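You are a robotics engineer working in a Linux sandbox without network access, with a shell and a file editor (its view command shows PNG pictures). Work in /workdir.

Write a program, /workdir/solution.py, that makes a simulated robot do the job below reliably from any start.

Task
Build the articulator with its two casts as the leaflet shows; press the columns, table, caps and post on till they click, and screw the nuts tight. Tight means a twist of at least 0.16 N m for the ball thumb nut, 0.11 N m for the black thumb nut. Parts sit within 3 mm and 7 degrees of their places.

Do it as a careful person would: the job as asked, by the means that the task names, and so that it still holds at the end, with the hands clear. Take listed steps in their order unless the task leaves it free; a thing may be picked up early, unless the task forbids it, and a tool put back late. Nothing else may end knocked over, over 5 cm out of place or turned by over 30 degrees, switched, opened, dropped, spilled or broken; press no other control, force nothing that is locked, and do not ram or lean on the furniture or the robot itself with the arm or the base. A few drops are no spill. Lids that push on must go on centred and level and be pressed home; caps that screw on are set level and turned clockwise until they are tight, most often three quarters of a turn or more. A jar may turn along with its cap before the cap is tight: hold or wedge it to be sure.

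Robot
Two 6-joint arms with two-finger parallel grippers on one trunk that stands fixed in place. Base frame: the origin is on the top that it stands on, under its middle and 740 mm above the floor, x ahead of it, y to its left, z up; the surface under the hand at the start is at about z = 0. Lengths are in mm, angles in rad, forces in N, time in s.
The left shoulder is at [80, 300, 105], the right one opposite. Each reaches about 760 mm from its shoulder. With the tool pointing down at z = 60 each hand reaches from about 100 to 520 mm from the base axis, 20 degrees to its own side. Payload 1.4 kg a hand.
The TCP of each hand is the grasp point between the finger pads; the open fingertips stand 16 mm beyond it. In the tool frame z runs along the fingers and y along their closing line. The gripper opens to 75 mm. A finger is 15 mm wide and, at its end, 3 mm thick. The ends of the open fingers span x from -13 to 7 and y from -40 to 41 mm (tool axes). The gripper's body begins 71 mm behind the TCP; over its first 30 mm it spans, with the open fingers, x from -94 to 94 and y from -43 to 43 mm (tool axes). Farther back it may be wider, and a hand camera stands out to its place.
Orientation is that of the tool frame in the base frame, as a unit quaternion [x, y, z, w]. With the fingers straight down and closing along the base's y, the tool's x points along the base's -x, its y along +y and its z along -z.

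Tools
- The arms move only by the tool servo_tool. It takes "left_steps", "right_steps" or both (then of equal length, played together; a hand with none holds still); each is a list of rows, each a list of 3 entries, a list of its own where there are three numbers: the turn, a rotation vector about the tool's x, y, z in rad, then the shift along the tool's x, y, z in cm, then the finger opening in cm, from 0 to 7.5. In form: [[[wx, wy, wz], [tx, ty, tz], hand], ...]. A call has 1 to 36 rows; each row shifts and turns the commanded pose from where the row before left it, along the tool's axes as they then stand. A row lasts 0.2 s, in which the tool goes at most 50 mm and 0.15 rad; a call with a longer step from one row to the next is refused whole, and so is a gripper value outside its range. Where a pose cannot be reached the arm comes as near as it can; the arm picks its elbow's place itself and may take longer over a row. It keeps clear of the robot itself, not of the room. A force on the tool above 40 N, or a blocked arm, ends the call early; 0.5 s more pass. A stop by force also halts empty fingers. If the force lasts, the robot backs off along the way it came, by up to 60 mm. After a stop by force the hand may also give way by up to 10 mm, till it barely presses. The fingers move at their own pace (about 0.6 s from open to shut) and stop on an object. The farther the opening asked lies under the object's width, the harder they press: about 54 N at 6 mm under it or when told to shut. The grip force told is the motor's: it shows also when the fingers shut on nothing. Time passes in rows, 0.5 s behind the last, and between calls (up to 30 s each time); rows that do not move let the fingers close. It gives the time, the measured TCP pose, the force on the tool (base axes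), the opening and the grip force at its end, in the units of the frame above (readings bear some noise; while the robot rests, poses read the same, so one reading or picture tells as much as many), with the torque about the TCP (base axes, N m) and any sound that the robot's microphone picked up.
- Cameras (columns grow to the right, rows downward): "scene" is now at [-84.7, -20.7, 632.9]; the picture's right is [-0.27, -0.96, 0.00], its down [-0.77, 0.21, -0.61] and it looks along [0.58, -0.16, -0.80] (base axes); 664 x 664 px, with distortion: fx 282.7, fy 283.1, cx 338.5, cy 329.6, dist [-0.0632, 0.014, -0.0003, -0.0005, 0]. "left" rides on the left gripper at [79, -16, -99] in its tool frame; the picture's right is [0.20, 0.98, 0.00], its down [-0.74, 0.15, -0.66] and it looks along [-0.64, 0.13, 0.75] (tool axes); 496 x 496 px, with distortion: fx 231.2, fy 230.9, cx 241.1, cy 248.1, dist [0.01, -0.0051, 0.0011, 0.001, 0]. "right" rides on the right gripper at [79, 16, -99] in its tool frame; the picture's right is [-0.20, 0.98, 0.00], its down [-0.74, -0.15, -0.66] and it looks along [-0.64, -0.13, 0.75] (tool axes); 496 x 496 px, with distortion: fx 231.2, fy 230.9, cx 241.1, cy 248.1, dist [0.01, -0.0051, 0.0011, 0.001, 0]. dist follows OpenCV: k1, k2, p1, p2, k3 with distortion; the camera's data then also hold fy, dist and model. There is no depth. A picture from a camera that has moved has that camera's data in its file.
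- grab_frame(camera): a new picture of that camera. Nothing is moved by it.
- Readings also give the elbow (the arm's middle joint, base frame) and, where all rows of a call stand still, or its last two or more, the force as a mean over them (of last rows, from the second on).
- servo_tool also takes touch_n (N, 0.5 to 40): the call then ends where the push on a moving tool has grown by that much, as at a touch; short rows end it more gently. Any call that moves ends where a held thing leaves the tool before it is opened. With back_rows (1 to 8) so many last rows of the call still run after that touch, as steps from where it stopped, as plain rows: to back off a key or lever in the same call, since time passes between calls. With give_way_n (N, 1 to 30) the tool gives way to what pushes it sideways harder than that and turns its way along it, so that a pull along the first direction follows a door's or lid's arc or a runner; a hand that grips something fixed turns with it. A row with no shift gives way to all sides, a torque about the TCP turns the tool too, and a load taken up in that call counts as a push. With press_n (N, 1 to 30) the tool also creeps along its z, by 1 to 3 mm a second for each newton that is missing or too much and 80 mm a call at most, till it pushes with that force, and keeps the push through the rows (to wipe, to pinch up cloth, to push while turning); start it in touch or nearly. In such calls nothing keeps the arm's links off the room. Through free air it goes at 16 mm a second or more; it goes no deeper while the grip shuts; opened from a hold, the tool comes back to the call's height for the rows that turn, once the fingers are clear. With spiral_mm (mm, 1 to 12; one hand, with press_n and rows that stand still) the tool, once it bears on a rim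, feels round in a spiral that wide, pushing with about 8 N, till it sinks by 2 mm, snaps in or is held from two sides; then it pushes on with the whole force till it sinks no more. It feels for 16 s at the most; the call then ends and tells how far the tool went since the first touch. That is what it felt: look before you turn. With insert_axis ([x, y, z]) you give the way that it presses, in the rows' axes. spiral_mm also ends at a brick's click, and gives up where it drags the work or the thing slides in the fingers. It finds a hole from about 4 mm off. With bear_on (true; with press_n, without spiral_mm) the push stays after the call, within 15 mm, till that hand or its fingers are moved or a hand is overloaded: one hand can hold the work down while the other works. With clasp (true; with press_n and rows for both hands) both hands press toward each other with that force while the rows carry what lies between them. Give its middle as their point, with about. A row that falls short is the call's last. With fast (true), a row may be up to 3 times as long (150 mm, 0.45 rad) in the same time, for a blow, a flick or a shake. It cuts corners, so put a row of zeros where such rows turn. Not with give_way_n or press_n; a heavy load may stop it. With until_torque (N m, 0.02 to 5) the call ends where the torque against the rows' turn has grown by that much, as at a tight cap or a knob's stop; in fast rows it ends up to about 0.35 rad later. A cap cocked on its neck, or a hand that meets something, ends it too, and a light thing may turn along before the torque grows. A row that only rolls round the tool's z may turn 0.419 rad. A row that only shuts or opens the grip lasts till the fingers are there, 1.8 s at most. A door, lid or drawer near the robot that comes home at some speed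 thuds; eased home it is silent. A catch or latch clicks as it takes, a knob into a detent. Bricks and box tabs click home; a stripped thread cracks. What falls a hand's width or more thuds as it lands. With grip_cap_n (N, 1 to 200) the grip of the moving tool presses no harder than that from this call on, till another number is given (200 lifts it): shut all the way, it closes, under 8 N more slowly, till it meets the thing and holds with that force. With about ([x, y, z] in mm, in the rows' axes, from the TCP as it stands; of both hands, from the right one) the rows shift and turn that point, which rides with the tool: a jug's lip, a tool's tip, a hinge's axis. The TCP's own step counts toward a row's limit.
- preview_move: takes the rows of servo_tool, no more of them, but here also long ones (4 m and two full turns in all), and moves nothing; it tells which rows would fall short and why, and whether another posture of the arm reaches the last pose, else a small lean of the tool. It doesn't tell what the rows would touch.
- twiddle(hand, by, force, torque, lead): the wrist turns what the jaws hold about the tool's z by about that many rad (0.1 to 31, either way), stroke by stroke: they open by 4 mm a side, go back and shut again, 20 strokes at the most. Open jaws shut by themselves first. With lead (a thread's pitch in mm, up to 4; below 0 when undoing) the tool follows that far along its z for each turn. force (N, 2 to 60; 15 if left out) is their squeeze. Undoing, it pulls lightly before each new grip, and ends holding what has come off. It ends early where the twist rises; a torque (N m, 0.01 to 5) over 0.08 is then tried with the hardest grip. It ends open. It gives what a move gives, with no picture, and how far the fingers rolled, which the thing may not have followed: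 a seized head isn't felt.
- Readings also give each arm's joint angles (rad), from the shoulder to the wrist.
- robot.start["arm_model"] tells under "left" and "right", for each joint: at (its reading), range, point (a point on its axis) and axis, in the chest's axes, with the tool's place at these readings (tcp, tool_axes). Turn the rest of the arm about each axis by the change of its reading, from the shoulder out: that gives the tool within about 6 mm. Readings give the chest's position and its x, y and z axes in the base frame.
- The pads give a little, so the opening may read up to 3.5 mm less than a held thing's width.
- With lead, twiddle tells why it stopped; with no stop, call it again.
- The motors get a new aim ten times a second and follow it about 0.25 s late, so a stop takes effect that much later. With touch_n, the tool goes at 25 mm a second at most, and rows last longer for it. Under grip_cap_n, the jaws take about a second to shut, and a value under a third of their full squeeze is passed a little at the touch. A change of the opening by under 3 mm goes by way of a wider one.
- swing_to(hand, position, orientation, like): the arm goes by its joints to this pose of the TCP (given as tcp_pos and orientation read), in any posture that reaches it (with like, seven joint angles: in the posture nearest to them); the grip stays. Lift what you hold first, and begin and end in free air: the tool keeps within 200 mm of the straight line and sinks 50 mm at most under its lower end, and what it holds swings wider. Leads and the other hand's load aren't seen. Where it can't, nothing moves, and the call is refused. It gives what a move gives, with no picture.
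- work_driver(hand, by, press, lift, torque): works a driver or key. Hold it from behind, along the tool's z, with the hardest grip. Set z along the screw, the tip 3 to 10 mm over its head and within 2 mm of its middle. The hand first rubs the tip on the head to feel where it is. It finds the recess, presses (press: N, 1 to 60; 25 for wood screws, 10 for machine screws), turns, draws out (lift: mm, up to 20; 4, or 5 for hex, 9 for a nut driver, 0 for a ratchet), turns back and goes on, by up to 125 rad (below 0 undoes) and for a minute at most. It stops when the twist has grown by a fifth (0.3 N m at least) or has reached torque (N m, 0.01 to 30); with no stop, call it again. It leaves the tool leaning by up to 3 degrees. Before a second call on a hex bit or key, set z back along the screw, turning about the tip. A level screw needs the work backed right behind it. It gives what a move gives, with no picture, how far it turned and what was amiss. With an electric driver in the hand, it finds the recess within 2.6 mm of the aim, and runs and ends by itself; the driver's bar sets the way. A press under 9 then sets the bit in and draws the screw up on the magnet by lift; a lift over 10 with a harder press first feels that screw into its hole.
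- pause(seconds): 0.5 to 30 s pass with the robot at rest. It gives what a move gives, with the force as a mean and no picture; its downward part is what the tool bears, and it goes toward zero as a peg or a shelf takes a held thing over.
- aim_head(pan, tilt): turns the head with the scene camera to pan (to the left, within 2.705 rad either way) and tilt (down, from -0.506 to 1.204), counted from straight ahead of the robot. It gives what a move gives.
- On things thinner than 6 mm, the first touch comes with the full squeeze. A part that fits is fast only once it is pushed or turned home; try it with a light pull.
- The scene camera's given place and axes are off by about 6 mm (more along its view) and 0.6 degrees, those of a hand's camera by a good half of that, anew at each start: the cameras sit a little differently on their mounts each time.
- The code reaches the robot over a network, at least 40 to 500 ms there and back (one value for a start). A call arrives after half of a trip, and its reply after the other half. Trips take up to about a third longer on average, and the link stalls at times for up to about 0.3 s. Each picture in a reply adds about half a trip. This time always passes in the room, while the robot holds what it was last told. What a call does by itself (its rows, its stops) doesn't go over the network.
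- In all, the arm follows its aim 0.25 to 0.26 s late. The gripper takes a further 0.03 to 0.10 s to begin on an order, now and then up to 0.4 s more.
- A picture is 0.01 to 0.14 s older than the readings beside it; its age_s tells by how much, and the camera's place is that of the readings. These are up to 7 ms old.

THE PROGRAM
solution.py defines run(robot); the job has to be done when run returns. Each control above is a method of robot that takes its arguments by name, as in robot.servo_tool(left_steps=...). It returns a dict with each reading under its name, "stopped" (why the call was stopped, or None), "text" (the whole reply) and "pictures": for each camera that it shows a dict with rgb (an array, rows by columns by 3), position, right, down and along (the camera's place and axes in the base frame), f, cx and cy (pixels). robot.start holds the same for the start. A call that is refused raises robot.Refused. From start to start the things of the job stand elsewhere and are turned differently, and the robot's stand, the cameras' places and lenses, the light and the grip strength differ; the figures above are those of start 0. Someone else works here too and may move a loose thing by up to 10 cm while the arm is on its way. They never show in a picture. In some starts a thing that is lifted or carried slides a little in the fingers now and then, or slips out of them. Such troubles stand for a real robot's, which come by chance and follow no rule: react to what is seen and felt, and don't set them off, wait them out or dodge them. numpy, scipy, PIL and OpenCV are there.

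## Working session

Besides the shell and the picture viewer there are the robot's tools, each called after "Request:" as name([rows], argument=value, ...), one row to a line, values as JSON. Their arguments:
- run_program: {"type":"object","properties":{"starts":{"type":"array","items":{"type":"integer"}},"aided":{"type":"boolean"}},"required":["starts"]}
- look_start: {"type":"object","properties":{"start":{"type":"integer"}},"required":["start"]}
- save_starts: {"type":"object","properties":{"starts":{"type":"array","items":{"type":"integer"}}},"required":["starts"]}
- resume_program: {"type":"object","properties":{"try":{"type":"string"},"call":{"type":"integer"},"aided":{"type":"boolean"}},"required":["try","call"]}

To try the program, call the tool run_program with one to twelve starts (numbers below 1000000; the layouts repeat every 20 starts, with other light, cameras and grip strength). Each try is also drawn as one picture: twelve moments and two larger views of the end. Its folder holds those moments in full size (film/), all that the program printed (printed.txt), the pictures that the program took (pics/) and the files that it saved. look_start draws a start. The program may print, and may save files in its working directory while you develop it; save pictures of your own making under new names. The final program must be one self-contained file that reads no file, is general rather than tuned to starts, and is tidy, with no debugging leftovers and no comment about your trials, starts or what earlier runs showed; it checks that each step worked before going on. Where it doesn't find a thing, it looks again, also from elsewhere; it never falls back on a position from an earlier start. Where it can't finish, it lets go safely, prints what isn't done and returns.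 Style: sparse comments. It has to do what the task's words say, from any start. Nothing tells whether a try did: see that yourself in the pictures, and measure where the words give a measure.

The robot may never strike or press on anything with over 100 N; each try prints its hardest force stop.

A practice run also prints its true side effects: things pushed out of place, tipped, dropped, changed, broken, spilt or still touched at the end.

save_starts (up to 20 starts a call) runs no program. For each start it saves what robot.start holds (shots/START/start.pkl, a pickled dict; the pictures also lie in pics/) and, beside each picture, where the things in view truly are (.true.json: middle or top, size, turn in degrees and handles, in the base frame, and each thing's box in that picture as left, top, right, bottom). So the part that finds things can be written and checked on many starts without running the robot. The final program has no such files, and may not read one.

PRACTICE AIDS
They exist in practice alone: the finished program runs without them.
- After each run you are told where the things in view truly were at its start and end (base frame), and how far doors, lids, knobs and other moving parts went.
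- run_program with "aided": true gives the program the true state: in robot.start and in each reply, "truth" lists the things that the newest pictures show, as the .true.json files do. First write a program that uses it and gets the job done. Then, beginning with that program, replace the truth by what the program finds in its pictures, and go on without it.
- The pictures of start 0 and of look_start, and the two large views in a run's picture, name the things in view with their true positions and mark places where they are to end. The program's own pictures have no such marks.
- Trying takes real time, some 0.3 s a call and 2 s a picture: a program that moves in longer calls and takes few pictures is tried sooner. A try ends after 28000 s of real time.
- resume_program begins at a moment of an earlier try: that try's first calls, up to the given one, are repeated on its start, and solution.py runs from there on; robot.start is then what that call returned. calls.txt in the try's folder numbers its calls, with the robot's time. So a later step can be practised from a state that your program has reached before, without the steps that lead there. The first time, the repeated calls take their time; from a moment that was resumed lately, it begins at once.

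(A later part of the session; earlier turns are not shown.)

```bash
cd /workdir; cat src/d_parts.py src/e_world.py
```

```text
# ---------------------------------------------------------------- the kit and the hands

PLATE = mirrored([(27.4, 22), (17.95, 31.9), (-7.95, 27.9), (-23.35, 14.95), (-27.35, 0)])
ARCH = mirrored([(21.8, 24.5), (-7.5, 13.7), (-12, 10.4), (-14.8, 6.2), (-16, 2)])
SIDES = (1, -1)


def ridge(shape, half_width, z0, z1, colour, rims):
    """Adds a band that follows the dental arch."""
    way = unit(np.diff(ARCH, axis=0))
    normal = np.c_[way[:, 1], -way[:, 0]]
    mitre = (normal[1:] + normal[:-1]) / (1 + (normal[1:] * normal[:-1]).sum(1))[:, None]
    out = np.r_[normal[:1], mitre, normal[-1:]] * half_width
    line = {(side, z): np.c_[ARCH + side * out, np.full(len(ARCH), z)] for side in SIDES for z in (z0, z1)}
    for i in range(len(way)):
        shape.hull(np.concatenate([points[i:i + 2] for points in line.values()]), colour)
    for (side, z), points in line.items() if rims else ():
        shape.edges(points[:-1], points[1:], side * np.c_[normal, np.zeros(len(way))], UP * np.sign(z - (z0 + z1) / 2), True)
    return shape


def base_shape():
    shape = Shape().prism(rounded(-21.3, 21.3, -74.8, 74.8, 8.6), 0, 17.4, 'white')
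    shape.prism(mirrored([(-21.3, 45.7), (-79.7, 35.9), (-135.1, 20)]), 0, 17.4, 'white')
    for side, colour in zip(SIDES, ('red', 'blue')):
        shape.rod(14.5, 17, 17.5, colour, 0, 55 * side, rims=()).hole(14.5, [17.5], 0, 55 * side)
        shape.peg(4, 17.4, 31, 0, 55 * side)
    return shape.peg(3.6, 17.4, 25, -42).peg(2.6, 17.4, 25, -76).peg(3, 17.4, 26, -118)


def column_shape(colour):
    return Shape().rod(9.35, 0, 66.7, colour).peg(3, 66.7, 86)


def bar_shape():
    shape = Shape().prism(rounded(-10.9, 10.9, -67.9, 67.9, 6), 0, 10, 'steel')
    for y in (-55, -28, 28, 55):
        shape.hole(3.6, [10], 0, y)
    return shape


def ball_nut_shape():
    ball = [(5 * np.cos(a), 27.5 + 5 * np.sin(a)) for a in np.linspace(-1, 1.45, 9)]
    shape = Shape().rod(11.65, 0, 12.7, 'brass').lathe([(5.4, 12.7), (2.9, 16)], 'steel', rims=(0,))
    return shape.rod(2.8, 16, 23.3, 'steel', rims=()).lathe(ball, 'steel', rims=())


def green_shape():
    shape = Shape().prism(PLATE, 0, 8.7, 'green').hole(4.2, [0, 8.7], 18).hole(3.2, [0, 8.7], -16)
    return shape.peg(3.1, 8.7, 15.8, 8, 16, 'green').peg(3.1, 8.7, 15.8, 8, -16, 'green')


def lower_shape():
    shape = Shape().prism(PLATE, 0, 14.4, 'white').prism(PLATE, 14.4, 27.2, 'sand', rims=(1,))
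    return ridge(shape.hole(3.5, [0], 8, 16).hole(3.5, [0], 8, -16), 4.5, 27.2, 40, 'sand', False)


def upper_shape():
    shape = Shape().prism(PLATE, 12.7, 25.1, 'sky').prism(PLATE, 25.1, 39.6, 'white', rims=(1,))
    shape.peg(3.1, 39.6, 47, 8, 16, 'white').peg(3.1, 39.6, 47, 8, -16, 'white')
    return ridge(shape, 4.5, 0, 12.7, 'sky', False)


def orange_shape():
    shape = Shape().prism(PLATE, 0, 8.7, 'orange').hole(3.5, [0, 8.7], 8, 16).hole(3.5, [0, 8.7], 8, -16)
    return shape.peg(3, 8.7, 16.7, 19).peg(2.5, 8.7, 27, -5.6, nose=1)


def frame_shape():
    shape = Shape().prism(mirrored([(13, 67.9), (-13, 67.9)]), 0, 10, 'steel')
    shape.prism(mirrored([(-13, 22), (-129.9, 11.9)]), 0, 10, 'steel')
    shape.rows = [rows[(abs(rows[:, 0] + 13) > .01) | (abs(rows[:, 1]) > 21.99)] for rows in shape.rows]
    for side in SIDES:
        shape.prism(rounded(-12.5, 12.5, 55 * side - 12.5, 55 * side + 12.5, 1.5), 10, 16.5, 'black')
        shape.peg(3, 16.5, 24.5, 0, 55 * side).hole(3.1, [0, 10], 0, 28 * side)
    return shape.peg(3, 10, 18).hole(4, [0, 10], -41).hole(4, [0, 10], -66).hole(4.6, [0, 10], -118)


def pin_shape(tip, shaft, length, head, colour):
    profile = [(6.15, length), (6.85, length + .7), (6.85, length + head - .7), (6.15, length + head)]
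    return Shape().lathe(profile, colour, rims=(3,)).lathe([(tip[0], 0), (shaft, tip[1]), (shaft, length)], 'steel', rims=())


def knob_shape(radius, height, colour, chamfer=.05):
    return Shape().lathe([(radius, 0), (radius, height - chamfer), (radius - chamfer, height)], colour, rims=(0, 2)).hole(3.3, [0])


# A grip is its middle (x, y), the heights that the pads may cover, the closing direction (None: any) and the width.
Grip = namedtuple('Grip', 'x y low high way width')
# A part sits at seat on another, meets it depth mm earlier, and looks the same in so many turns (0: round).
Part = namedtuple('Part', 'shape on seat depth joint turns grips')


def round_part(shape, on, seat, depth, joint, low, high, width):
    return Part(shape.done(), on, seat, depth, joint, 0, [Grip(0, 0, low, high, None, width)])


def plate_part(shape, on, seat, depth, low, high):
    return Part(shape.done(), on, seat, depth, 'rest', 1, [
        Grip(2, 3.7, low, high, .84, 61.2), Grip(2, -3.7, low, high, -.84, 61.2),
        Grip(0, 0, low, high, 0, 55), Grip(16.5, 0, low, high, np.pi / 2, 63.8)])


PARTS = {
    'red column': round_part(column_shape('red'), 'base', (0, 55, 18.3), 13, 'click', 40, 66, 18.8),
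    'blue column': round_part(column_shape('blue'), 'base', (0, -55, 18.3), 13, 'click', 40, 66, 18.8),
    'cross bar': Part(bar_shape().done(), 'base', (0, 0, 85.8), 18.3, 'rest', 2, [Grip(0, 0, 1.8, 10, 0, 22)]),
    'left ball nut': round_part(ball_nut_shape(), 'red column', (0, 0, 77.7), 8.3, 'screw', 4, 12.5, 23.3),
    'right ball nut': round_part(ball_nut_shape(), 'blue column', (0, 0, 77.7), 8.3, 'screw', 4, 12.5, 23.3),
    'green plate': plate_part(green_shape(), 'base', (-60, 0, 18), 7.5, 1.8, 8.7),
    'incisal table': round_part(knob_shape(15.9, 11.8, 'black', 1), 'base', (-118, 0, 18), 8.5, 'click', 3.5, 11, 32),
    'lower cast': plate_part(lower_shape(), 'green plate', (0, 0, 8.8), 7.2, 17, 27),
    'wax bite': Part(ridge(Shape(), 7.85, 0, 11, 'pink', True).done(), 'lower cast', (-1.5, 0, 36), 4, 'rest', 1,
                     [Grip(8, 19.4 * side, 2, 11, 1.924 * side, 15.8) for side in SIDES]),
    'upper cast': plate_part(upper_shape(), 'lower cast', (0, 0, 43), 4, 22, 39),
    'orange plate': plate_part(orange_shape(), 'upper cast', (0, 0, 39.7), 7.4, 1.8, 8.7),
    'upper frame': Part(frame_shape().done(), 'base', (0, 0, 118), 18, 'rest', 1, [Grip(-36, 0, 2, 10, np.pi / 2, 41)]),
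    'black nut': round_part(knob_shape(14.6, 13.7, 'black', .75), 'orange plate', (-5.8, 0, 18.7), 8.3, 'screw', 4, 13, 29.3),
    'post': round_part(knob_shape(7.47, 32.9, 'white'), 'upper frame', (0, 0, 10), 8, 'click', 14, 32, 15),
    'left teal cap': round_part(knob_shape(11.05, 11.9, 'teal', .65), 'upper frame', (0, 55, 16.5), 8, 'click', 3.5, 11, 22.3),
    'right teal cap': round_part(knob_shape(11.05, 11.9, 'teal', .65), 'upper frame', (0, -55, 16.5), 8, 'click', 3.5, 11, 22.3),
    'incisal pin': round_part(pin_shape((1.5, 6), 3.8, 104, 18, 'steel').peg(2.9, 122, 130), 'upper frame', (-118, 0, -88.4), 98.4, 'pin', 105, 122, 13.8),
    'left lock pin': round_part(pin_shape((1.2, 3), 2.4, 41, 16, 'yellow'), 'upper frame', (0, 28, -31), 41, 'pin', 44, 57, 13.8),
    'right lock pin': round_part(pin_shape((1.2, 3), 2.4, 41, 16, 'yellow'), 'upper frame', (0, -28, -31), 41, 'pin', 44, 57, 13.8),
    'red cap': round_part(knob_shape(8.87, 11.9, 'red'), 'incisal pin', (0, 0, 122), 8, 'click', 3.5, 11, 17.8),
}
BOARD = Shape(5).prism(rounded(-149.6, 149.6, -349.6, 349.6, 12), -8, 0, 'board').done()
SHAPES = {'board': BOARD, 'base': base_shape().done(), 'rack': Shape().prism(rounded(-12, 12, -55, 55, 3.3), 0, 34, 'wood').done(),
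          **{name: part.shape for name, part in PARTS.items()}}
TURNS = {'board': 2, 'base': 1, 'rack': 2, **{name: part.turns for name, part in PARTS.items()}}
PINS = [name for name, part in PARTS.items() if part.joint == 'pin']
PLAIN = ['incisal table', 'black nut', 'post', 'left teal cap', 'right teal cap', 'red cap']
RACK_HOLES = (-40, 0, 40)
THREAD = 6.6
TIGHT = {'left ball nut': .16, 'right ball nut': .16, 'black nut': .11}
COVERS = {'left ball nut': 'cross bar', 'lower cast': 'green plate', 'wax bite': 'lower cast', 'upper cast': 'wax bite',
          'orange plate': 'upper cast', 'upper frame': 'orange plate', 'black nut': 'upper frame', 'red cap': 'incisal pin'}


@lru_cache(None)
def rests(name):
    """The poses in which a thing can lie on level ground, upright first."""
    ups, found = SHAPES[name].footings, [] if name in PINS else [UP]
    if TURNS[name] == 0:
        ups = np.c_[np.hypot(ups[:, 0], ups[:, 1]), 0 * ups[:, 0], ups[:, 2]]
    for up in ups[np.argsort(-ups[:, 2])]:
        if all(up @ other < .99 for other in found) and (up[2] > -.9 or name != 'cross bar'):
            found.append(up)
    return [SHAPES[name].lying(toward(up, UP)) for up in found]


FINGER = ((16.3, -4.7, 2.6), (2.9, -17, 4.9), (-11.6, -27, 7.4), (-49.4, -54, 23.3), (-60, -64, 26))


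@lru_cache(None)
def hand_shape(hand, gap):
    """The gripper with its camera in the tool frame; the edges are the fingers' outlines."""
    shape, eye = Shape(), np.array([79., -16. if hand == 'left' else 16., -99.])
    for side in SIDES:
        slices = [box(back, 6.2, side * gap / 2, side * (gap / 2 + thick), z, z) for z, back, thick in FINGER]
        for near, far, pad in zip(slices, slices[1:], (0, 1.5, 2.5, 4)):
            shape.hull(np.r_[near, far], pad=pad)
        outline = np.array([(-26, 0, -10.1), (-17, 0, 2.9), (-4.7, 0, 16.3), (5, 0, 16.3), (6, 2.6, 16.3),
                            (6.35, 7.4, -11.65), (6.2, 23.3, -49.4)]) * (1, side, 1) + (0, side * gap / 2, 0)
        i = np.array([0, 1, 3, 4, 5])
        shape.edges(outline[i], outline[i + 1], unit(eye), unit(eye), True)
    shape.hull(box(-88, 7, -gap / 2 - 26, gap / 2 + 26, -72, -59), pad=4).hull(box(-94, 8, -43, 43, -101, -59), pad=4)
    shape.hull(box(-80, -6, -37, 37, -215, -101), pad=8)
    shape.hull(np.r_[box(-17, 17, -18, 18, -22, 14) + eye, box(-6, -6, -12, 12, -150, -110)], pad=8)
    return shape.done()


# ---------------------------------------------------------------- the filter

def spread(shift, lift, tip, twist):
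    """Standard deviations of a pose step: sideways, up, tipping and about the upright."""
    return np.array([shift, shift, lift, tip, tip, twist], float)


class Node:
    """A pose in the frame of a parent, with six error states from index on."""

    def __init__(self, name, index, shape=None):
        self.name, self.shape, self.states = name, shape, slice(index, index + 6)
        self.parent, self.local, self.known = None, np.eye(4), False


class World:
    """Where the things, hands and cameras truly are, with one covariance over all of it."""
    PLAY = np.array([.002, .002, .0025, .003, .003, .003])

    def __init__(self, start, shapes):
        names = list(shapes) + ['scene'] + [hand + end for hand in HANDS for end in (' camera', ' foot')]
        self.nodes = {name: Node(name, 6 * i, shapes.get(name)) for i, name in enumerate(names)}
        self.errors = {hand: slice(6 * len(names) + 18 * i, 6 * len(names) + 18 * i + 18) for i, hand in enumerate(HANDS)}
        self.size = 6 * len(names) + 36
        self.cover = np.zeros((self.size, self.size))
        self.chains = {hand: Chain(start['arm_model'][hand], np.array(start['chest position'])) for hand in HANDS}
        self.joint_errors = {hand: np.zeros((3, 6)) for hand in HANDS}
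        self.q, self.read, self.gap, self.mounts, self.located = {}, {}, {}, {}, {}
        self.sense(start)
        for hand in HANDS:
            self.joint_errors[hand][1, 3] = .005
            self.loosen(hand + ' foot', (8, 4, 3, .008, .014, 0), self.chains[hand].point[1])
            sigma = np.r_[.012, .018, .02, .038, .03, .04, 0, .0007, .0015, .006, .005, 0, self.PLAY]
            self.cover[self.errors[hand], self.errors[hand]] = np.diag(sigma ** 2)
            self.mounts[hand] = inv(self.read[hand]) @ Picture(start['pictures'][hand]).told
            self.put(hand + ' camera', hand, self.mounts[hand], (3.2, 2.2, 3.4, .005, .005, .005))

    def sense(self, reply):
        for hand in HANDS:
            self.q.setdefault(hand, np.array(reply[hand + '_joint angles'])[Chain.JOINTS])
            T = pose(reply[hand + '_tcp_pos'], Rotation.from_quat(reply[hand + '_orientation']).as_matrix())
            self.follow(hand, T, np.array(reply[hand + '_joint angles'])[Chain.JOINTS])
            self.gap[hand] = reply[hand + '_finger_gap']

    def follow(self, hand, T, q):
        """Takes in a read pose. What the joints err beyond offset and sag fades as they travel."""
        exact = self.chains[hand].solve(T, q)
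        q = exact if exact is not None and abs(exact - q).max() < .1 else q
        travel = abs(q - self.q[hand])
        keep = np.exp(-travel / .4 - travel.max() / .6 - .05 * (travel.max() > .002))
        play = np.arange(self.errors[hand].stop - 6, self.errors[hand].stop)
        self.joint_errors[hand] = self.joint_errors[hand] * [np.ones(6), np.ones(6), keep]
        self.cover[play] *= keep[:, None]
        self.cover[:, play] *= keep
        self.cover[play, play] += self.PLAY ** 2 * (1 - keep ** 2)
        self.read[hand], self.q[hand], self.located = T, q, {}

    def joints(self, hand, T, near=None):
        """The joint readings at which the hand truly has the pose T; None out of reach."""
        q = self.chains[hand].solve(inv(self.nodes[hand + ' foot'].local) @ T, near)
        return None if q is None else q - self.slack(hand, q - self.joint_errors[hand][0])

    def room(self, hand, q):
        """How far the joints are from their ends, both as read and in truth."""
        return -1. if q is None else self.chains[hand].room(np.array([q, q + self.joint_errors[hand][0]]))

    def tool(self, hand, q):
        """The true pose of the hand at the joint readings q, and its joints' places."""
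        foot = self.nodes[hand + ' foot'].local
        T, _, joints = self.chains[hand].forward(q + self.slack(hand, q))
        return foot @ T, carry(foot, joints)

    def slack(self, hand, q):
        """How far the joints truly stand from the readings q."""
        offset, sag, play = self.joint_errors[hand]
        return offset + sag * self.chains[hand].weight(q) + play * np.exp(-abs(q - self.q[hand]).max() / .4)

    def at(self, name):
        return self.locate(name)[0]

    def locate(self, name):
        """The pose in the base frame and its Jacobian over the states."""
        if name not in self.located:
            self.located[name] = self.work_out(name)
        return self.located[name]

    def work_out(self, name):
        J = np.zeros((6, self.size))
        if name is None:
            return np.eye(4), J
        if name in HANDS:
            q, chain = self.q[name], self.chains[name]
            T, Jq, _ = chain.forward(q + self.slack(name, q))
            foot, J = self.locate(name + ' foot')
            J = lever(foot[:3, :3] @ T[:3, 3]) @ J
            J[:, self.errors[name]] = turned(foot) @ np.c_[Jq, Jq * chain.weight(q), Jq]
            return foot @ T, J
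        node = self.nodes[name]
        parent, J = self.locate(node.parent)
        T = parent @ node.local
        J = lever(T[:3, 3] - parent[:3, 3]) @ J
        J[:, node.states] = turned(parent)
        return T, J

    def relative(self, name, parent):
        (T, J), (P, Jp) = self.locate(name), self.locate(parent)
        return inv(P) @ T, turned(P).T @ (J - lever(T[:3, 3] - P[:3, 3]) @ Jp)

    def doubt(self, name, parent):
        J = self.relative(name, parent)[1]
        return np.sqrt(np.maximum(((J @ self.cover) * J).sum(1), 0))

    def put(self, name, parent, local, sigma):
        node = self.nodes[name]
        node.parent, node.local, node.known, self.located = parent, local, True, {}
        self.cover[node.states] = self.cover[:, node.states] = 0
        self.loosen(name, sigma)

    def forget(self, name):
        """Marks a thing as missing; it keeps its last place as a hint."""
        self.attach(name, 'board')
        self.nodes[name].known = False

    def flip(self, name):
        node = self.nodes[name]
        A = lever(node.local[:3, :3] @ node.shape.reversal[:3, 3])
        node.local, self.located = node.local @ node.shape.reversal, {}
        self.cover[node.states] = A @ self.cover[node.states]
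        self.cover[:, node.states] = self.cover[:, node.states] @ A.T

    def swap(self, one, other):
        a, b, order = self.nodes[one], self.nodes[other], np.arange(self.size)
        (a.parent, a.local, a.known), (b.parent, b.local, b.known) = (b.parent, b.local, b.known), (a.parent, a.local, a.known)
        order[np.r_[a.states, b.states]] = np.r_[b.states, a.states]
        self.cover, self.located = self.cover[np.ix_(order, order)], {}

    def loosen(self, name, sigma, about=(0, 0, 0), axes=np.eye(3)):
        node = self.nodes[name]
        A = lever(-node.local[:3, :3] @ np.asarray(about, float)) @ turned(axes)
        self.cover[node.states, node.states] += A @ np.diag(np.square(sigma)) @ A.T

    def loosen_alone(self, name, sigma):
        """Loosens a thing without what lies on it."""
        children = [n for n, node in self.nodes.items() if node.parent == name]
        for child in children:
            self.attach(child, None)
        self.loosen(name, sigma)
        for child in children:
            self.attach(child, name)

    def attach(self, name, parent):
        node = self.nodes[name]
        node.local, J = self.relative(name, parent)
        node.parent, self.located = parent, {}
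        self.cover[node.states] = J @ self.cover
        self.cover[:, node.states] = self.cover @ J.T

    def expect(self, name, parent, local, sigma, about=(0, 0, 0)):
        """Takes in that name lies about there in the parent's frame."""
        now, J = self.relative(name, parent)
        A = lever(now[:3, :3] @ about)
        J = A @ J
        gain = self.cover @ J.T @ np.linalg.inv(J @ self.cover @ J.T + np.diag(np.square(sigma)))
        self.apply(gain @ A @ between(now, local))
        self.cover = self.cover - gain @ J @ self.cover

    def apply(self, step):
        self.located = {}
        for node in self.nodes.values():
            node.local = nudge(node.local, step[node.states])
        for hand in HANDS:
            self.joint_errors[hand] = self.joint_errors[hand] + step[self.errors[hand]].reshape(3, 6)

    def save(self):
        return [(n.parent, n.local, n.known) for n in self.nodes.values()], dict(self.joint_errors), self.cover.copy()

    def restore(self, saved):
        for node, state in zip(self.nodes.values(), saved[0]):
            node.parent, node.local, node.known = state
        self.joint_errors, self.cover, self.located = dict(saved[1]), saved[2].copy(), {}

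    def things(self):
        return [name for name, node in self.nodes.items() if node.shape and self.known(name)]

    def known(self, name):
        return name not in self.nodes or (self.nodes[name].known and self.known(self.nodes[name].parent))

    def root(self, name):
        """The loose thing that name is a part of, or lies on."""
        parent = self.nodes[name].parent if name in self.nodes else None
        return self.root(parent) if parent in SHAPES and parent != 'board' else name

    def family(self, name):
        return [name] + [kin for n, node in self.nodes.items() if node.parent == name and node.known and node.shape for kin in self.family(n)]

    def shape(self, name):
        return hand_shape(name, round(self.gap[name])) if name in HANDS else self.nodes[name].shape

    def rods(self, hand, q=None):
        """The arm's links, each as two ends and a radius."""
        p = self.tool(hand, self.q[hand] if q is None else q)[1]
        return [(p[0] - 60 * UP, p[1], 50), (p[1], p[2], 45), (p[2], p[3], 45), (p[3], p[5], 42)]

    def limbs(self, hand):
        shape, ball = Shape(8), unit(np.r_[box(-1, 1, -1, 1, -1, 1), np.eye(3), -np.eye(3)])
        for a, b, radius in self.rods(hand):
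            shape.hull(np.r_[a + (radius + 12) * ball, b + (radius + 12) * ball])
        return shape.done()
```

```bash
cd /workdir; cat src/k_job.py
```

```text
# ---------------------------------------------------------------- the job

TRIES = 14
DROPS = (0, 22)
FEELERS = ((0, 0), (0, 0), (1.7, 0), (-1.7, 0), (0, 1.7), (0, -1.7))


class Job:
    def __init__(self, robot):
        self.world, self.chance = World(robot.start, SHAPES), np.random.default_rng(0)
        self.arms = Arms(robot, self.world)
        self.eyes = Eyes(robot, self.world, self.arms)
        self.balks = 0

    def seat_of(self, name):
        return self.world.at(PARTS[name].on) @ pose(PARTS[name].seat)

    def miss(self, name, target=None):
        """How far a part is from its seat, or from another target."""
        T = self.world.at(name)
        return between(nearest(self.seat_of(name) if target is None else target, PARTS[name].turns, T), T)

    def on_peg(self, name, leeway=2.5):
        if not (self.world.known(name) and self.world.known(PARTS[name].on)) or name in self.arms.load.values():
            return False
        off, pin = self.miss(name), name in PINS
        aside = off[:2] + cross(off[3:], PARTS[name].depth * UP * pin)[:2]
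        return norm(aside) < leeway + 2.5 * pin and off[2] < PARTS[name].depth and norm(off[3:]) < .1

    def in_place(self, name):
        if name in self.eyes.fast:
            return self.world.known(name)
        return PARTS[name].joint in ('rest', 'pin') and self.on_peg(name) and self.miss(name)[2] < 2.5

    def due(self):
        return [name for name in PARTS if not self.in_place(name)]

    def fasten(self, name):
        self.world.attach(name, PARTS[name].on)
        self.eyes.fast.add(name)

    def top(self, name, T):
        """How far a part stands up above the fingertips of a hand at T."""
        return carry(self.world.at(name), SHAPES[name].corners)[:, 2].max() - carry(T, PAD)[2] + 3

    def reach(self, name, plan):
        """Brings the open fingers round a part by sight. They keep the lean that was planned."""
        world, arms, eyes, hand, opening = self.world, self.arms, self.eyes, plan.hand, min(plan.grip.width + 14, 75)

        def goal(height=0.):
            T = nearest(world.at(name), TURNS[name], plan.pose @ inv(plan.grasp)) @ plan.grasp
            change = between(plan.pose, T)
            if not world.known(name) or norm(change[:3]) > 12 or norm(change[3:5]) > .15:
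                raise Trouble(f'the {name} is not where it was')
            R = rot(UP * change[5]) @ plan.pose[:3, :3]
            return pose(carry(T, PAD) - R @ PAD + height * unit(UP - R[2, 1] * R[:, 1]), R)

        arms.park(HANDS[hand == 'left'])
        top = self.top(name, plan.pose)
        arms.travel(hand, above(world, hand, goal(max(top + 12, 40)), 0), opening)
        world.loosen(name, spread(1, 0, 0, .03) * (world.nodes[name].parent == 'board'))
        eyes.confirm(hand, name)
        q = above(world, hand, goal(), 0, world.q[hand], .08, .005)
        if q is None or Space(world, hand, opening, without=[name], alone=True).clearance(q) < -1.5:
            raise Trouble(f'no room for the {hand} hand at the {name}')
        arms.line(hand, goal(min(top + 3, 15)), goal(5))
        eyes.look(hand)
        arms.line(hand, goal(), step=3)
        if norm(carry(world.at(hand), PAD) - carry(goal(), PAD)) > 5:
            arms.lift(hand, top + 8)
            raise Trouble(f'the fingers do not get round the {name}')

    def check_grip(self, name, plan):
        if not -4.5 < self.world.gap[plan.hand] - plan.grip.width < 2:
            self.world.loosen(name, spread(4, 0, 0, .1))
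            raise Trouble(f'missed the {name}')

    def take(self, name, plan, rise):
        world, arms, hand = self.world, self.arms, plan.hand
        self.reach(name, plan)
        arms.play(hand, [0], False, grip_cap_n=200)
        self.check_grip(name, plan)
        twin = self.eyes.twin(name)
        if twin and (world.gap[hand] > TWIN_GAP) != (name == 'incisal table') and abs(plan.grasp[2, 1]) < .1:
            world.swap(name, twin)
            raise Trouble(f'this is the {twin}')
        if world.nodes[name].parent != 'board':
            world.loosen(world.root(name), spread(1, 0, 0, .015))
        # The fingers have centred the part and squared it to their pads.
        meant, middle, doubt = inv(plan.grasp), carry(plan.grasp, PAD), world.doubt(name, hand)
        seen = nearest(world.relative(name, hand)[0], TURNS[name], meant)
        R = rot((0, between(meant, seen)[4], 0)) @ meant[:3, :3]
        world.put(name, hand, pose(carry(seen, middle) * (1, 0, 1) - R @ middle, R), np.zeros(6))
        world.loosen(name, np.hypot((.8, .3, .6, .008, .012, .008), doubt * (1, 0, 1, 0, 1, 0)), middle)
        arms.load[hand], self.balks = name, 0
        arms.lift(hand, rise)

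    def carrying(self, hand, target, like):
        """The hand's pose near like that brings its load to target."""
        name = self.arms.load[hand]
        local = self.world.relative(name, hand)[0]
        T = nearest(target, TURNS[name], like @ local) @ inv(local)
        if norm(T[:3, 3] - like[:3, 3]) > 15:
            raise Trouble(f'the {name} or its place has moved')
        return T

    def watch(self, hand):
        """Looks at the load and at what it goes onto."""
        name, due = self.arms.load[hand], self.due()
        match = self.eyes.look(hand).matches.get(name)
        for other in self.due():
            if other not in due or not self.world.known('base'):
                raise Trouble(f'the {other} has lost its place')
        if telling(match) and match.edge < .5 and self.balks < 2:
            self.balks += 1
            raise Trouble(f'the {name} has turned in the fingers')

    def align(self, hand, target, like, height):
        """Brings the load down to a height over its target by sight."""
        for _ in range(3):
            goal = self.carrying(hand, target(), like)
            self.arms.line(hand, raised(goal, height + 6), raised(goal, height), step=6)
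            self.watch(hand)
            off = self.miss(self.arms.load[hand], raised(target(), height))
            print('  off', off[:3], np.degrees(off[3:]), 'in hand', self.world.nodes[self.arms.load[hand]].local[:3, 3])
            if norm(off[:2]) < 3.5 and off[2] > -4 and norm(off[3:]) < .04:
                return

    def bring(self, hand, like, height):
        """Carries the load over to a pose. A pin is first shown beside the base, where its shaft stands out."""
        world, name = self.world, self.arms.load[hand]
        self.arms.park(HANDS[hand == 'left'])
        out = unit((like[:3, 3] - carry(world.at('base'), SHAPES['base'].middle)) * (1, 1, 0))
        for aside in (45, 0) if name in PINS else (0,):
            self.arms.travel(hand, above(world, hand, pose(like[:3, 3] + aside * out, like[:3, :3]), height + 12))
            if aside or self.balks:
                world.loosen(name, (.5, .1, .5, .005, .03, .005), carry(inv(world.nodes[name].local), PAD))
            self.watch(hand)

    def release(self, hand, drop=0.):
        world, arms, name = self.world, self.arms, self.arms.load[hand]
        arms.load[hand] = None
        arms.lift(hand, self.top(name, world.at(hand)) + 8, raised(world.at(hand), -.5), world.gap[hand] + 9)
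        world.nodes[name].local = raised(world.nodes[name].local, -drop)
        world.loosen(name, spread(0, drop / 4, drop / 600, 0))
        self.eyes.confirm(hand, name)

    def spots(self, name, count=5):
        spots = free_spots(self.world, name)
        return [spots[i] for i in self.chance.choice(8 * count, count, replace=False)]

    def set_down(self, hand, ends=None):
        world, name = self.world, self.arms.load[hand]
        local = world.relative(name, hand)[0]
        space = Space(world, hand, min(world.gap[hand] + 9, 75), without=[name], alone=True)
        place = ends and stance(space, ends(inv(local)), 15) or stance(space, restings(world, name, inv(local), self.spots(name, 9)), 15)
        if not place:
            raise Trouble(f'no place to set the {name} down')
        target = raised(place.pose @ local, -1)
        self.bring(hand, place.pose, 7)
        self.align(hand, lambda: target, place.pose, 7)
        self.arms.line(hand, raised(self.carrying(hand, target, place.pose), -3), step=2, free=False, touch_n=10)
        world.attach(name, 'board')
        world.loosen(name, spread(.7, 1.5, .02, .02))
        self.release(hand)

    def settle(self, name, sigma, height=0., about=(0, 0, 0)):
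        """Takes in that a part is at, or straight over, its seat."""
        part = PARTS[name]
        seat = nearest(raised(pose(part.seat), height), part.turns, self.world.relative(name, part.on)[0])
        self.world.expect(name, part.on, seat, sigma, about)

    def push(self, hand, goal, end, step):
        """Goes down till the load bears on something, and tells how far it then is from its seat."""
        name = self.arms.load[hand]
        first = min(self.miss(name)[2] - 3, PARTS[name].depth + 2)
        self.arms.line(hand, raised(goal, first), raised(goal, end), step=step, free=False, touch_n=14)
        if not (PARTS[name].joint == 'click' and self.arms.clicked()):
            self.world.loosen('base', spread(.5, 0, 0, .006))
            self.watch(hand)
        print('  seen', self.miss(name)[:3], np.degrees(self.miss(name)[3:]))
        return self.miss(name)

    def lower(self, hand, like, target):
        """Lowers a part onto its pegs, and presses it on if it is to click. Where it bears on a tip, it is slid over once."""
        arms, name, slid = self.arms, self.arms.load[hand], False
        part = PARTS[name]
        rest, click = THREAD * (part.joint == 'screw'), part.joint == 'click'
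        for count in range(4):
            off = self.push(hand, self.carrying(hand, target(), like), rest - 4, 2.5)
            goal, aside = self.carrying(hand, target(), like), norm(off[:2])
            if click and not arms.clicked() and aside < 3.5 and off[2] < 3.5:
                arms.line(hand, raised(goal, -12), step=2, free=False)
                return arms.clicked()
            if arms.clicked() if click else aside < 2.5 and off[2] < (rest + .8 + (aside < .9) if rest else 3.5 if count else 1.8):
                return True
            if part.depth - 4 < off[2] < part.depth + 2:
                if slid:
                    return False
                arms.line(hand, nudge(goal, np.r_[-1.5 * unit(off[:2]), off[2] - 3, 0, 0, 0]), step=.7, free=False)
                slid = True
        return False

    def thread(self, hand, like, target, drop):
        """Lowers a pin through the frame by stages. Once it is in, the hole tells where it is."""
        name = self.arms.load[hand]
        depth = PARTS[name].depth
        height = self.push(hand, self.carrying(hand, target(), like), depth - 12, 3)[2]
        for count in range(4 * (height < depth - 5)):
            self.world.loosen(name, spread(.5, 0, .005, 0))
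            self.settle(name, spread(.6, 99, 1, 1), height, (depth - 5 - height) * UP)
            height = self.push(hand, self.carrying(hand, self.seat_of(name), like), max(height - 50, drop - 4), 4.5)[2]
            if height < drop + 2 + count / 2:
                return True
        return False

    def fit(self, hand, like, drop):
        """Seats the load. Each new try makes up for the last miss, and feels a little to another side."""
        arms, name, trim = self.arms, self.arms.load[hand], np.zeros(6)
        part = PARTS[name]

        def target():
            return nudge(self.seat_of(name), trim)

        self.bring(hand, like, part.depth + 7)
        for feeler in np.array(FEELERS) * (1 + self.balks / 2):
            trim[:2] += carry(flat(yaw=yaw_of(like)), (*feeler, 0))[:2]
            arms.heard.clear()
            self.align(hand, target, like, part.depth + 7)
            if self.thread(hand, like, target, drop) if name in PINS else self.lower(hand, like, target):
                return self.finish(hand)
            trim[:2] = np.clip(.7 * (trim[:2] - self.miss(name)[:2]), -1.5, 1.5)
        self.balks += 1
        arms.lift(hand, part.depth + 8)
        if name in PLAIN and name in arms.fallen and self.balks > 1:
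            self.world.flip(name)
        raise Trouble(f'the {name} does not go on')

    def finish(self, hand):
        """Lets a seated part go, and checks how it sits."""
        world, name = self.world, self.arms.load[hand]
        part = PARTS[name]
        if part.joint == 'click':
            world.loosen(name, spread(1, 1, .01, .01))
            world.loosen('base', spread(.5, 0, 0, .006))
            self.settle(name, spread(.7, 1, .02, 1))
        world.attach(name, part.on)
        world.loosen(name, spread(.7, 1.5, .02, .02))
        self.release(hand, self.miss(name)[2] * (name in PINS))
        print('  ends', world.nodes[name].local[:3, 3], np.degrees(rotvec(world.nodes[name].local)))
        self.accept(name)
        if not self.on_peg(name):
            raise Trouble(f'the {name} does not sit right')

    def accept(self, name):
        """Books a part that has clicked on or lies in its place, and what it now covers."""
        world, part = self.world, PARTS[name]
        if part.joint == 'click' and self.arms.clicked() and self.on_peg(name, 5) and self.miss(name)[2] < 4:
            self.fasten(name)
            self.settle(name, spread(.1, .2, .003, 1))
        elif name in PINS and self.in_place(name):
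            world.put(name, part.on, pose(part.seat), np.zeros(6))
            world.loosen(name, spread(.2, .3, .01, 0), (part.depth - 5) * UP)
        elif self.in_place(name):
            self.settle(name, spread(.8, .6, .008, 1))
        if name in COVERS and self.on_peg(name):
            self.fasten(COVERS[name])

    def twisting(self, name):
        """The plan for the hand that can turn farthest about a nut, and its poses along a stroke."""
        world, grip, best = self.world, PARTS[name].grips[0], (None, [])
        G = grasp(grip, np.pi / 2, 0)
        for hand in HANDS:
            space, run = Space(world, hand, grip.width + 12, without=[name], alone=True), []
            poses = [T @ G for T in alike(self.seat_of(name), 0)[::-1]]
            postures = [above(world, hand, T, THREAD, lean=.06, room=.01) for T in poses]
            free = [q is not None and abs(q[5]) < 1.9 and space.clearance(q) > 1 for q in postures]
            for T, ok in list(zip(poses, free)) * 2:
                run = run + [T] if ok else []
                best = (hand, run) if len(run) > len(best[1]) else best
        if len(best[1]) < 4:
            raise Trouble(f'no room to turn the {name}')
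        return Plan(0, best[0], grip, G, best[1][0], None), best[1]

    def screw(self, name):
        """Turns a nut down stroke by stroke, bearing on it a little so that nothing under it is pulled off.
        The fingers slip before the thread could strip. Once it is snug, they squeeze harder till the twist is enough."""
        world, arms = self.world, self.arms
        plan, run = self.twisting(name)
        hand, enough, squeeze, snug, idle, heights = plan.hand, TIGHT[name] + .06, 14 + 70 * TIGHT[name], 0, [.09], []
        print('  strokes', hand, len(run))
        self.reach(name, plan)
        while self.on_peg(name) and name not in self.eyes.fast and (len(heights) < 10 or heights[-1] < heights[-10] - .4):
            poses = [nearest(world.at(name), 0, T @ inv(plan.grasp)) @ plan.grasp for T in run[:7 if snug else None]]
            low = world.at(hand)[2, 3] - poses[0][2, 3] - (1.5 if snug else 3.5)
            reply = arms.line(hand, 0, *[raised(T, low) for T in poses], step=36, free=False,
                              grip_cap_n=squeeze, **{'until_torque': enough} if snug else {'fast': True})
            self.check_grip(name, plan)
            done = int(np.argmin([norm(between(T, world.at(hand))[3:]) for T in poses]))
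            arms.line(hand, raised(world.at(hand), -1), plan.grip.width + 10, *poses[done::-1], step=36, fast=True)
            world.nodes[name].local = raised(world.nodes[name].local, -done / 24 * (not snug))
            world.loosen(name, spread(.05, .4, .002, 0))
            world.loosen('base', spread(1, 0, 0, .02))
            self.eyes.look(hand, [name])
            heights.append(self.miss(name)[2])
            twist = reply[hand + '_moment'][2] - np.median(idle)
            print('  stroke', done, self.miss(name)[:3], 'twist', round(twist, 2), snug, reply['stopped'][:50], 'base', world.nodes['base'].local[:2, 3], np.degrees(yaw_of(world.nodes['base'].local)).round(2))
            if heights[-1] > 3:
                idle.append(reply[hand + '_moment'][2])
            elif snug and ('torque grew' in reply['stopped'] or twist > enough + .02):
                self.fasten(name)
            elif twist > .06:
                squeeze, snug = squeeze + 4 * bool(snug), 2
            else:
                snug = max(snug - 1, 0)
        arms.lift(hand, self.top(name, world.at(hand)) + 8)

    def make_room(self, name):
        """For a part that cannot be taken: looks at it again, and moves a loose neighbour away."""
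        world = self.world
        self.eyes.inspect(name)
        cloud = carry(world.at(name), SHAPES[name].cloud)
        gaps = {other: SHAPES[other].distance(carry(inv(world.at(other)), cloud), 60) for other in self.due()
                if other != name and world.known(other) and world.nodes[other].parent == 'board'}
        for other in sorted(gaps, key=gaps.get)[:3]:
            spots = self.spots(other)
            plan = gaps[other] < 45 and plan_move(world, other, 15, lambda G: restings(world, other, G, spots), 15)
            if plan:
                self.take(other, plan, 15)
                return self.set_down(plan.hand, plan.ends)
        raise Trouble(f'no way to take the {name}')

    def seatings(self, name, G, lift=0.):
        """The hand's poses at a part's seat. A pin may be let go higher, to drop the rest of its way."""
        seats = np.array(alike(self.seat_of(name), PARTS[name].turns))
        return [option for drop in DROPS[:None if name in PINS else 1]
                for option in priced([raised(T, lift + drop) @ G for T in seats], drop / 16)]

    def choose(self, name, rise):
        """Plans to seat a part, or to set it more upright; else to lay it where one of these can be done, or anywhere."""
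        world, spots = self.world, self.spots(name)

        def headway(places=None):
            most = tilt_of(places[0] if places else world.at(name)) - .3
            return (plan_move(world, name, rise, lambda G: self.seatings(name, G), PARTS[name].depth + 8, places)
                    or plan_move(world, name, rise, lambda G: restings(world, name, G, spots, most), 15, places))

        plan = headway()
        if not plan:
            places = layings(world, name, self.spots(name, 10))
            later = headway(places)
            plan = later and plan_move(world, name, rise, nearings(places, later.pose @ inv(later.grasp), TURNS[name]), 15)
        return plan or plan_move(world, name, rise, lambda G: restings(world, name, G, spots), 15)

    def add(self, name):
        """Takes the next action toward seating a part."""
        world, arms, part, ends = self.world, self.arms, PARTS[name], None
        for hand, load in arms.load.items():
            if load and (load != name or self.balks > 1):
                return self.set_down(hand)
        if part.joint == 'click' and self.on_peg(name, 5):
            self.accept(name)
            if self.in_place(name):
                return None
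        if part.joint == 'screw' and self.on_peg(name):
            return self.screw(name)
        if name not in arms.load.values():
            off = self.miss(name)
            rise = 42 if world.nodes[name].parent == 'rack' else 15 + max(part.depth - off[2], 0) * (norm(off[:2]) < 15 and off[2] > -5)
            plan = self.choose(name, rise)
            if not plan:
                return self.make_room(name)
            arms.heard.clear()
            self.take(name, plan, rise)
            ends = plan.ends
        hand = world.nodes[name].parent
        space = Space(world, hand, min(world.gap[hand] + 9, 75), without=[name], alone=True)
        place = stance(space, self.seatings(name, inv(world.nodes[name].local), 2.5), part.depth + 3)
        if not place:
            return self.set_down(hand, ends)
        drop = (place.pose @ world.nodes[name].local - self.seat_of(name))[2, 3] - 2.5
        return self.fit(hand, raised(place.pose, -drop), drop)

    def free_hands(self):
        """Opens and lifts a hand that has shut without a load."""
        for hand in HANDS:
            if not self.arms.load[hand] and self.arms.opening[hand] == 0:
                self.arms.lift(hand, 30, max(self.world.gap[hand] + 12, 30))

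    def work(self):
        tries = Counter()
        self.eyes.discover()
        while self.due():
            name = self.due()[0]
            tries[name] += 1
            if tries[name] > TRIES:
                raise Defeat(f'giving up on the {name}')
            try:
                self.free_hands()
                self.eyes.search()
                if self.due()[:1] == [name]:
                    self.add(name)
            except Trouble as trouble:
                print(trouble)

    def wind_up(self, hand):
        """Sets down what a hand still holds, and draws it back."""
        for step in (self.free_hands, lambda: self.arms.load[hand] and self.set_down(hand), lambda: self.arms.park(hand)):
            try:
                step()
            except (Trouble, self.arms.robot.Refused) as trouble:
                print(trouble)


def run(robot):
    job = Job(robot)
    try:
        job.work()
    except (Trouble, Defeat, robot.Refused) as trouble:
        print(trouble)
    for hand in HANDS:
        job.wind_up(hand)
    print('Not done: ' + ', '.join(job.due()) if job.due() else 'The articulator is built.')
```

```bash
cd /workdir; cat src/i_plan.py src/j_eyes.py
```

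```text
# ---------------------------------------------------------------- choosing grips

Stance = namedtuple('Stance', 'cost pose')
Plan = namedtuple('Plan', 'cost hand grip grasp pose ends')
PAD = np.array([.5, 0, 13.5])
SLANT = 1.08
DEAR = 20.


def grasp(grip, way, pitch):
    """The hand's pose in a part's frame."""
    R, beyond = pointing(way - np.pi / 2, pitch), 2.8 * abs(np.cos(pitch)) + 5.7 * abs(np.sin(pitch))
    heights = min(grip.low + beyond, grip.high - 1), (grip.low + grip.high) / 2, max(grip.high - beyond - 2, grip.low)
    return pose((grip.x, grip.y, heights[np.searchsorted((1, 2), abs(pitch))]) - R @ PAD, R)


def slant(T):
    return np.pi - tilt_of(T)


def alike(T, turns):
    """The poses in which a part looks as it does at T."""
    return [T @ flat(yaw=2 * np.pi * k / (turns or 24)) for k in range(turns or 24)]


def nearest(T, turns, like):
    """Of the poses in which a part looks as it does at T, the one nearest to like."""
    yaw = yaw_of(inv(T) @ like)
    return T @ flat(yaw=np.round(yaw * turns / (2 * np.pi)) * 2 * np.pi / turns if turns else yaw)


def priced(poses, extra=0.):
    """The poses in which a hand could work at the board, each with a cost for its lean."""
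    poses = np.array(poses)
    lean, roll = np.arccos(np.clip(-poses[:, 2, 2], -1, 1)), abs(poses[:, 2, 1])
    cost = extra + .45 * lean + 2 * roll ** 2
    return [Stance(cost[i], poses[i]) for i in np.flatnonzero((lean < SLANT) & (roll < .5))]


def stance(space, options, rise, limit=DEAR):
    """The cheapest of the options that is free and in reach, also when raised by rise."""
    world, hand, found, best = space.world, space.hand, [], None
    for cost, T in options:
        q = world.joints(hand, T) if cost < limit else None
        high = world.joints(hand, raised(T, rise), q) if world.room(hand, q) > .06 else None
        if world.room(hand, high) > .03:
            room = min(world.room(hand, q), world.room(hand, high))
            found.append((cost + 2 * max(.2 - room, 0) + .08 * q[5] ** 2 + .15 * (q[4] - np.pi / 2) ** 2 + max(1.1 - q[2], 0), T, q))
    for cost, T, q in sorted(found, key=lambda f: f[0]):
        if cost < limit and space.clearance(q) > .8:
            clear = min(space.clearance(world.joints(hand, raised(T, h), q)) for h in (7, (7 + rise) / 2, rise))
            cost += .06 * max(8 - clear, 0) + .3 * max(3 - clear, 0)
            if clear > 1.2 and cost < limit:
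                best, limit = Stance(cost, T), cost
    return best


def plan_move(world, name, rise, ends, end_rise, places=None):
    """The best hand and grip for taking a part to one of the hand's poses that ends(grasp) lists, or None.
    With places, the part is thought to lie at the best of these."""
    part, best, limit = PARTS[name], None, DEAR
    sources = places or alike(world.at(name) @ flat(yaw=heading(world.at(name)[2]) * (part.turns == 0)), part.turns)
    spaces = {(hand, grip): [Space(world, hand, min(grip.width + 14, 75), without=[name] * bool(places), alone=True),
                             Space(world, hand, min(grip.width + 8, 75), without=[name], alone=True)]
              for hand, grip in product(HANDS, part.grips)}
    for pitch, grip in product(np.radians(sorted(range(176, -177, -8), key=abs)), part.grips):
        for way in [np.pi / 2] if grip.way is None else [grip.way, grip.way + np.pi]:
            G = grasp(grip, way, pitch)
            picks = priced(np.array(sources) @ G, .15 * part.grips.index(grip))
            options = ends(G) if picks else []
            for hand in HANDS if options else ():
                pick = stance(spaces[hand, grip][0], picks, rise, limit - min(end.cost for end in options))
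                end = pick and stance(spaces[hand, grip][1], options, end_rise, limit - pick.cost)
                if end:
                    limit = pick.cost + end.cost
                    best = Plan(limit, hand, grip, G, pick.pose, ends)
    return best


def free_spots(world, name):
    """Empty places on the board, the nearest to the base first."""
    board = world.at('board')
    cloud = np.concatenate([carry(world.at(n), world.shape(n).cloud[::3]) for n in world.things() if n not in ('board', name)])
    spots = [pose(carry(board, (x, y, 0))) for x, y in product(range(-100, 101, 25), range(-300, 301, 25))]
    room = [np.linalg.norm(cloud[:, :2] - T[:2, 3], axis=1).min() - world.shape(name).radius for T in spots]
    cost = [norm(T[:3, 3] - world.at('base')[:3, 3]) + 8 * max(35 - r, 0) for T, r in zip(spots, room)]
    return [spots[i] for i in np.argsort(cost)]


def spread_over(spots, T):
    return np.array([spot @ swing @ T for spot, swing in product(spots, alike(np.eye(4), 16))])


def restings(world, name, G, spots, most=np.pi):
    """The hand's poses that set a part down as upright as the grasp allows, and turned so that it is easy to take again."""
    shape, found = SHAPES[name], []
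    for lean in {min(slant(G), lean) for lean in (SLANT - .01, .9, .75, .5, .2)}:
        T = shape.lying(toward(G[:3, 2], -UP, slant(G) - lean))
        rest = shape.settle(T[2, :3])
        if angle(rest, UP) <= most:
            ends = spread_over(spots, raised(T, 1))
            facing = (1 - ends[:, :3, 0] @ world.at('base')[:3, 0]) * bool(TURNS[name]) if rest[2] > .9 else (1 + ends[:, 0, 2]) * (rest[2] > -.9)
            found += priced(ends @ G, 3 * angle(rest, UP) + 2 * angle(rest, T[2, :3]) + .5 * facing)
    return found


def layings(world, name, spots):
    """Poses at the spots in which a part rests the same way up as now."""
    up = SHAPES[name].settle(world.at(name)[2, :3])
    T = max(rests(name), key=lambda T: T[2, :3] @ up if TURNS[name] else -abs(T[2, 2] - up[2]))
    return [end for S in alike(T, TURNS[name] or 1 + (abs(up[2]) < .9)) for end in spread_over(spots, S)]


def nearings(places, wish, turns):
    """Lists for a grasp the hand's poses that lay a part at the places, the nearer to the wished one the cheaper."""
    steps = np.array([between(nearest(wish, turns, T), T) for T in places])
    cost = np.linalg.norm(steps[:, :3], axis=1) / 60 + 2 * np.linalg.norm(steps[:, 3:], axis=1)
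    return lambda G: priced([raised(T, 1) @ G for T in places], cost)


# ---------------------------------------------------------------- looking

TWINS, TWIN_GAP = ['incisal table', 'black nut'], 29.7
STATIONS = [(-75, -250), (-75, -70), (-75, 90), (-75, 260), (35, -140), (35, -300), (35, 20), (35, 200)]
OUTSKIRTS = [(-160, -220), (-160, 200), (-20, -400), (-20, 380), (90, -220), (90, 100)]


class Eyes:
    """Keeps the world up to date from pictures."""

    def __init__(self, robot, world, arms):
        self.robot, self.world, self.arms, self.fast, self.chance = robot, world, arms, set(), np.random.default_rng(0)

    def missing(self):
        return [name for name in SHAPES if not self.world.nodes[name].known]

    def floor(self):
        """How high the missing things may stand."""
        world = self.world
        return max([carry(world.relative(kin, name)[0], SHAPES[kin].corners)[:, 2].max()
                    for name in self.missing() for kin in world.family(name)], default=0)

    def look(self, camera, unsure=()):
        """Takes a picture and fits it. Unsure things are fitted after the rest; what is not there is marked missing."""
        world, held = self.world, self.arms.load.get(camera)
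        view = View(world, camera, self.arms.listen(self.robot.grab_frame(camera=camera))['pictures'][camera])
        if view.hand and world.gap[camera] > 45 and not held and world.doubt(view.camera, camera)[:3].max() > .25:
            view.best_fit([camera])
        apart = [kin for name in [*unsure, *filter(None, self.arms.load.values())] for kin in world.family(name)]
        view.matches = view.best_fit([name for name in world.things() if name not in apart])
        view.balance()
        if view.hand and self.astray(view):
            world.loosen('base', spread(8, 0, 0, .08))
            view.matches.update(view.best_fit([name for name in world.things() if name not in apart]))
            if self.astray(view):
                self.lose(view, 'base')
        if held:
            self.track(view, held)
        if view.quality(view.matches) > .6:
            poor = [name for name, match in view.matches.items() if telling(match) and not matched(match)]
            for name in [*unsure, *poor]:
                if world.known(name) and name not in ('board', held, *self.fast):
                    self.check(view, name, name in poor)
        return view

    def astray(self, view):
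        """Whether the base, judged together with what is fast on it, is not where it should be."""
        matches = [match for name, match in view.matches.items() if name == 'base' or name in self.fast]
        return sum(match.length for match in matches) > 300 and weighted(matches) < .58

    def track(self, view, name):
        """Fits the load. It counts as having slid in the fingers only where that matches clearly better."""
        world, before, best = self.world, self.world.save(), None
        pivot, up = carry(inv(world.nodes[name].local), PAD), world.at(view.hand)[2]
        for slide in (.15, 1.5, 5):
            world.restore(before)
            world.loosen(name, slide * np.array([.5, .05, 1, .002, .03, .002]), pivot, rot((0, np.arctan2(up[0], up[2]), 0)))
            match = view.best_fit([name]).get(name)
            if match and (best is None or match.edge > view.matches[name].edge + .04 + .08 * (name in PINS)):
                best, view.matches[name] = world.save(), match
            if not match or match.edge > .93:
                break
        world.restore(best or before)

    def check(self, view, name, moved):
        world, before = self.world, self.world.save()
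        if moved:
            world.loosen(name, spread(2.5, 1.5 * (world.nodes[name].parent != 'board'), .04 * (name in PINS), .05))
        view.matches.update(view.best_fit(world.family(name)))
        if not matched(view.matches.get(name)):
            world.restore(before)
            if telling(view.matches.get(name)) and view.matches[name].edge < .45 and view.hand:
                self.lose(view, name)

    def lose(self, view, name):
        self.world.forget(name)
        self.find(view, self.missing())

    def confirm(self, hand, name):
        """Looks at one thing, and marks it missing unless it is seen."""
        view = self.look(hand, [name])
        if self.world.known(name) and name not in self.fast:
            if not matched(view.matches.get(name)):
                self.lose(view, name)
            elif name in self.arms.fallen:
                view.face(name)

    def twin(self, name):
        """The loose thing that this one could be mistaken for."""
        return next((other for other in TWINS if name in TWINS and other != name and self.world.nodes[other].parent in ('board', None)), None)

    def find(self, view, names, lenient=False):
        """Things of a clear colour go first, so that they are not taken for the grey ones."""
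        world = self.world
        for name in sorted(names, key=lambda n: (n != 'base', n in PINS, SHAPES[n].colour in GREYS, -SHAPES[n].radius * (n not in PINS))):
            name = name if name in self.missing() else self.twin(name)
            if name not in self.missing():
                continue
            before, twin, anyhow = world.save(), self.twin(name), name in PARTS and (lenient or world.nodes[name].parent is not None)
            found = Hunt(view, name, self.chance).findings(anyhow, lenient)
            if twin:
                world.swap(name, twin)
                world.loosen(name, spread(1, 0, 0, 0))
                found += [f._replace(merit=f.merit * (.8 if world.known(name) else 1)) for f in Hunt(view, twin, self.chance).findings(anyhow, lenient)]
            best = max(found, key=lambda finding: finding.merit, default=None)
            world.restore(best.world if best else before)
            if best:
                view.matches[best.name] = best.match

    def survey(self, x, y):
        """Looks over the board from high above a place on it, or above a place nearer to the arm's middle reach."""
        world, arms = self.world, self.arms
        spot = carry(nearest(world.at('board'), 2, np.eye(4)), (x, y, 0))
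        floor, hand = self.floor(), HANDS[int(spot[1] < 0)]
        out, space = (spot - world.chains[hand].point[0]) * (1, 1, 0), Space(world, hand, 75, arms.load[hand], alone=True)
        arms.park(HANDS[hand == 'left'], floor)
        for shift, height in product((0, 30, 60, 100), max(floor + 36, 130) + np.arange(0, 161, 40)):
            T = pose(spot + shift * unit(out) * np.sign(300 - norm(out)), pointing(.6 * heading(out), 0))
            goal = above(world, hand, T, height)
            if goal is not None and space.clearance(goal) > 18:
                arms.travel(hand, goal, 75, floor)
                break
        return self.look(hand)

    def overview(self):
        for hand in HANDS:
            self.arms.park(hand, self.floor())
        return self.look('scene')

    def discover(self):
        """Finds the board and the coloured things from the head, and the rest from the hands."""
        for hand in HANDS:
            View(self.world, hand, self.robot.start['pictures'][hand]).best_fit([hand])
            self.arms.play(hand, [self.world.q[hand] - np.eye(6)[1] * lift for lift in (.03, .08, .16, .25)])
        for pan, tilt in ((None, None), (0, 1.05), (-.3, 1.15)):
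            if pan is not None:
                self.world.sense(self.robot.aim_head(pan=pan, tilt=tilt))
                self.world.nodes['scene'].known = False
            view = self.overview()
            if view.find_board() and view.find_board() and matched(view.best_fit(['board']).get('board')):
                self.find(view, [n for n in self.missing() if n == 'base' or n not in PINS and SHAPES[n].colour not in GREYS])
                self.world.loosen_alone('board', spread(3, 1, 0, .01))
                for name in self.world.family('board')[1:]:
                    self.world.loosen(name, spread(1.5, 0, 0, .03))
                return
            self.world.nodes['board'].known = False
        raise Defeat('the board was not found')

    def hint(self, name):
        """Where on the board a thing was last."""
        world = self.world
        return carry(inv(nearest(world.at('board'), 2, np.eye(4))) @ world.at(name), SHAPES[name].middle)[:2]

    def inspect(self, name):
        """Looks afresh for a thing where it is believed to be."""
        self.world.forget(name)
        self.search()

    def search(self):
        """Looks for what is missing: where it was last, where the head sees it, and all over the board."""
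        world = self.world
        for lenient in (False, True):
            seen_before = [name for name in self.missing() if world.nodes[name].parent]
            stations = STATIONS + lenient * OUTSKIRTS
            for name in seen_before[:1]:
                self.find(self.survey(*self.hint(name) + self.chance.normal(0, 12, 2)), self.missing(), lenient)
                if name in self.missing():
                    self.find(self.overview(), [name])
                    if name in self.missing():
                        stations = sorted(stations, key=lambda spot: norm(spot - self.hint(name)))
                    else:
                        world.forget(name)
                        stations = [self.hint(name)] + stations
            for station in stations:
                if not self.missing():
                    return
                self.find(self.survey(*station), self.missing(), lenient)
        if self.missing():
            raise Defeat('not found: ' + ', '.join(self.missing()))
```

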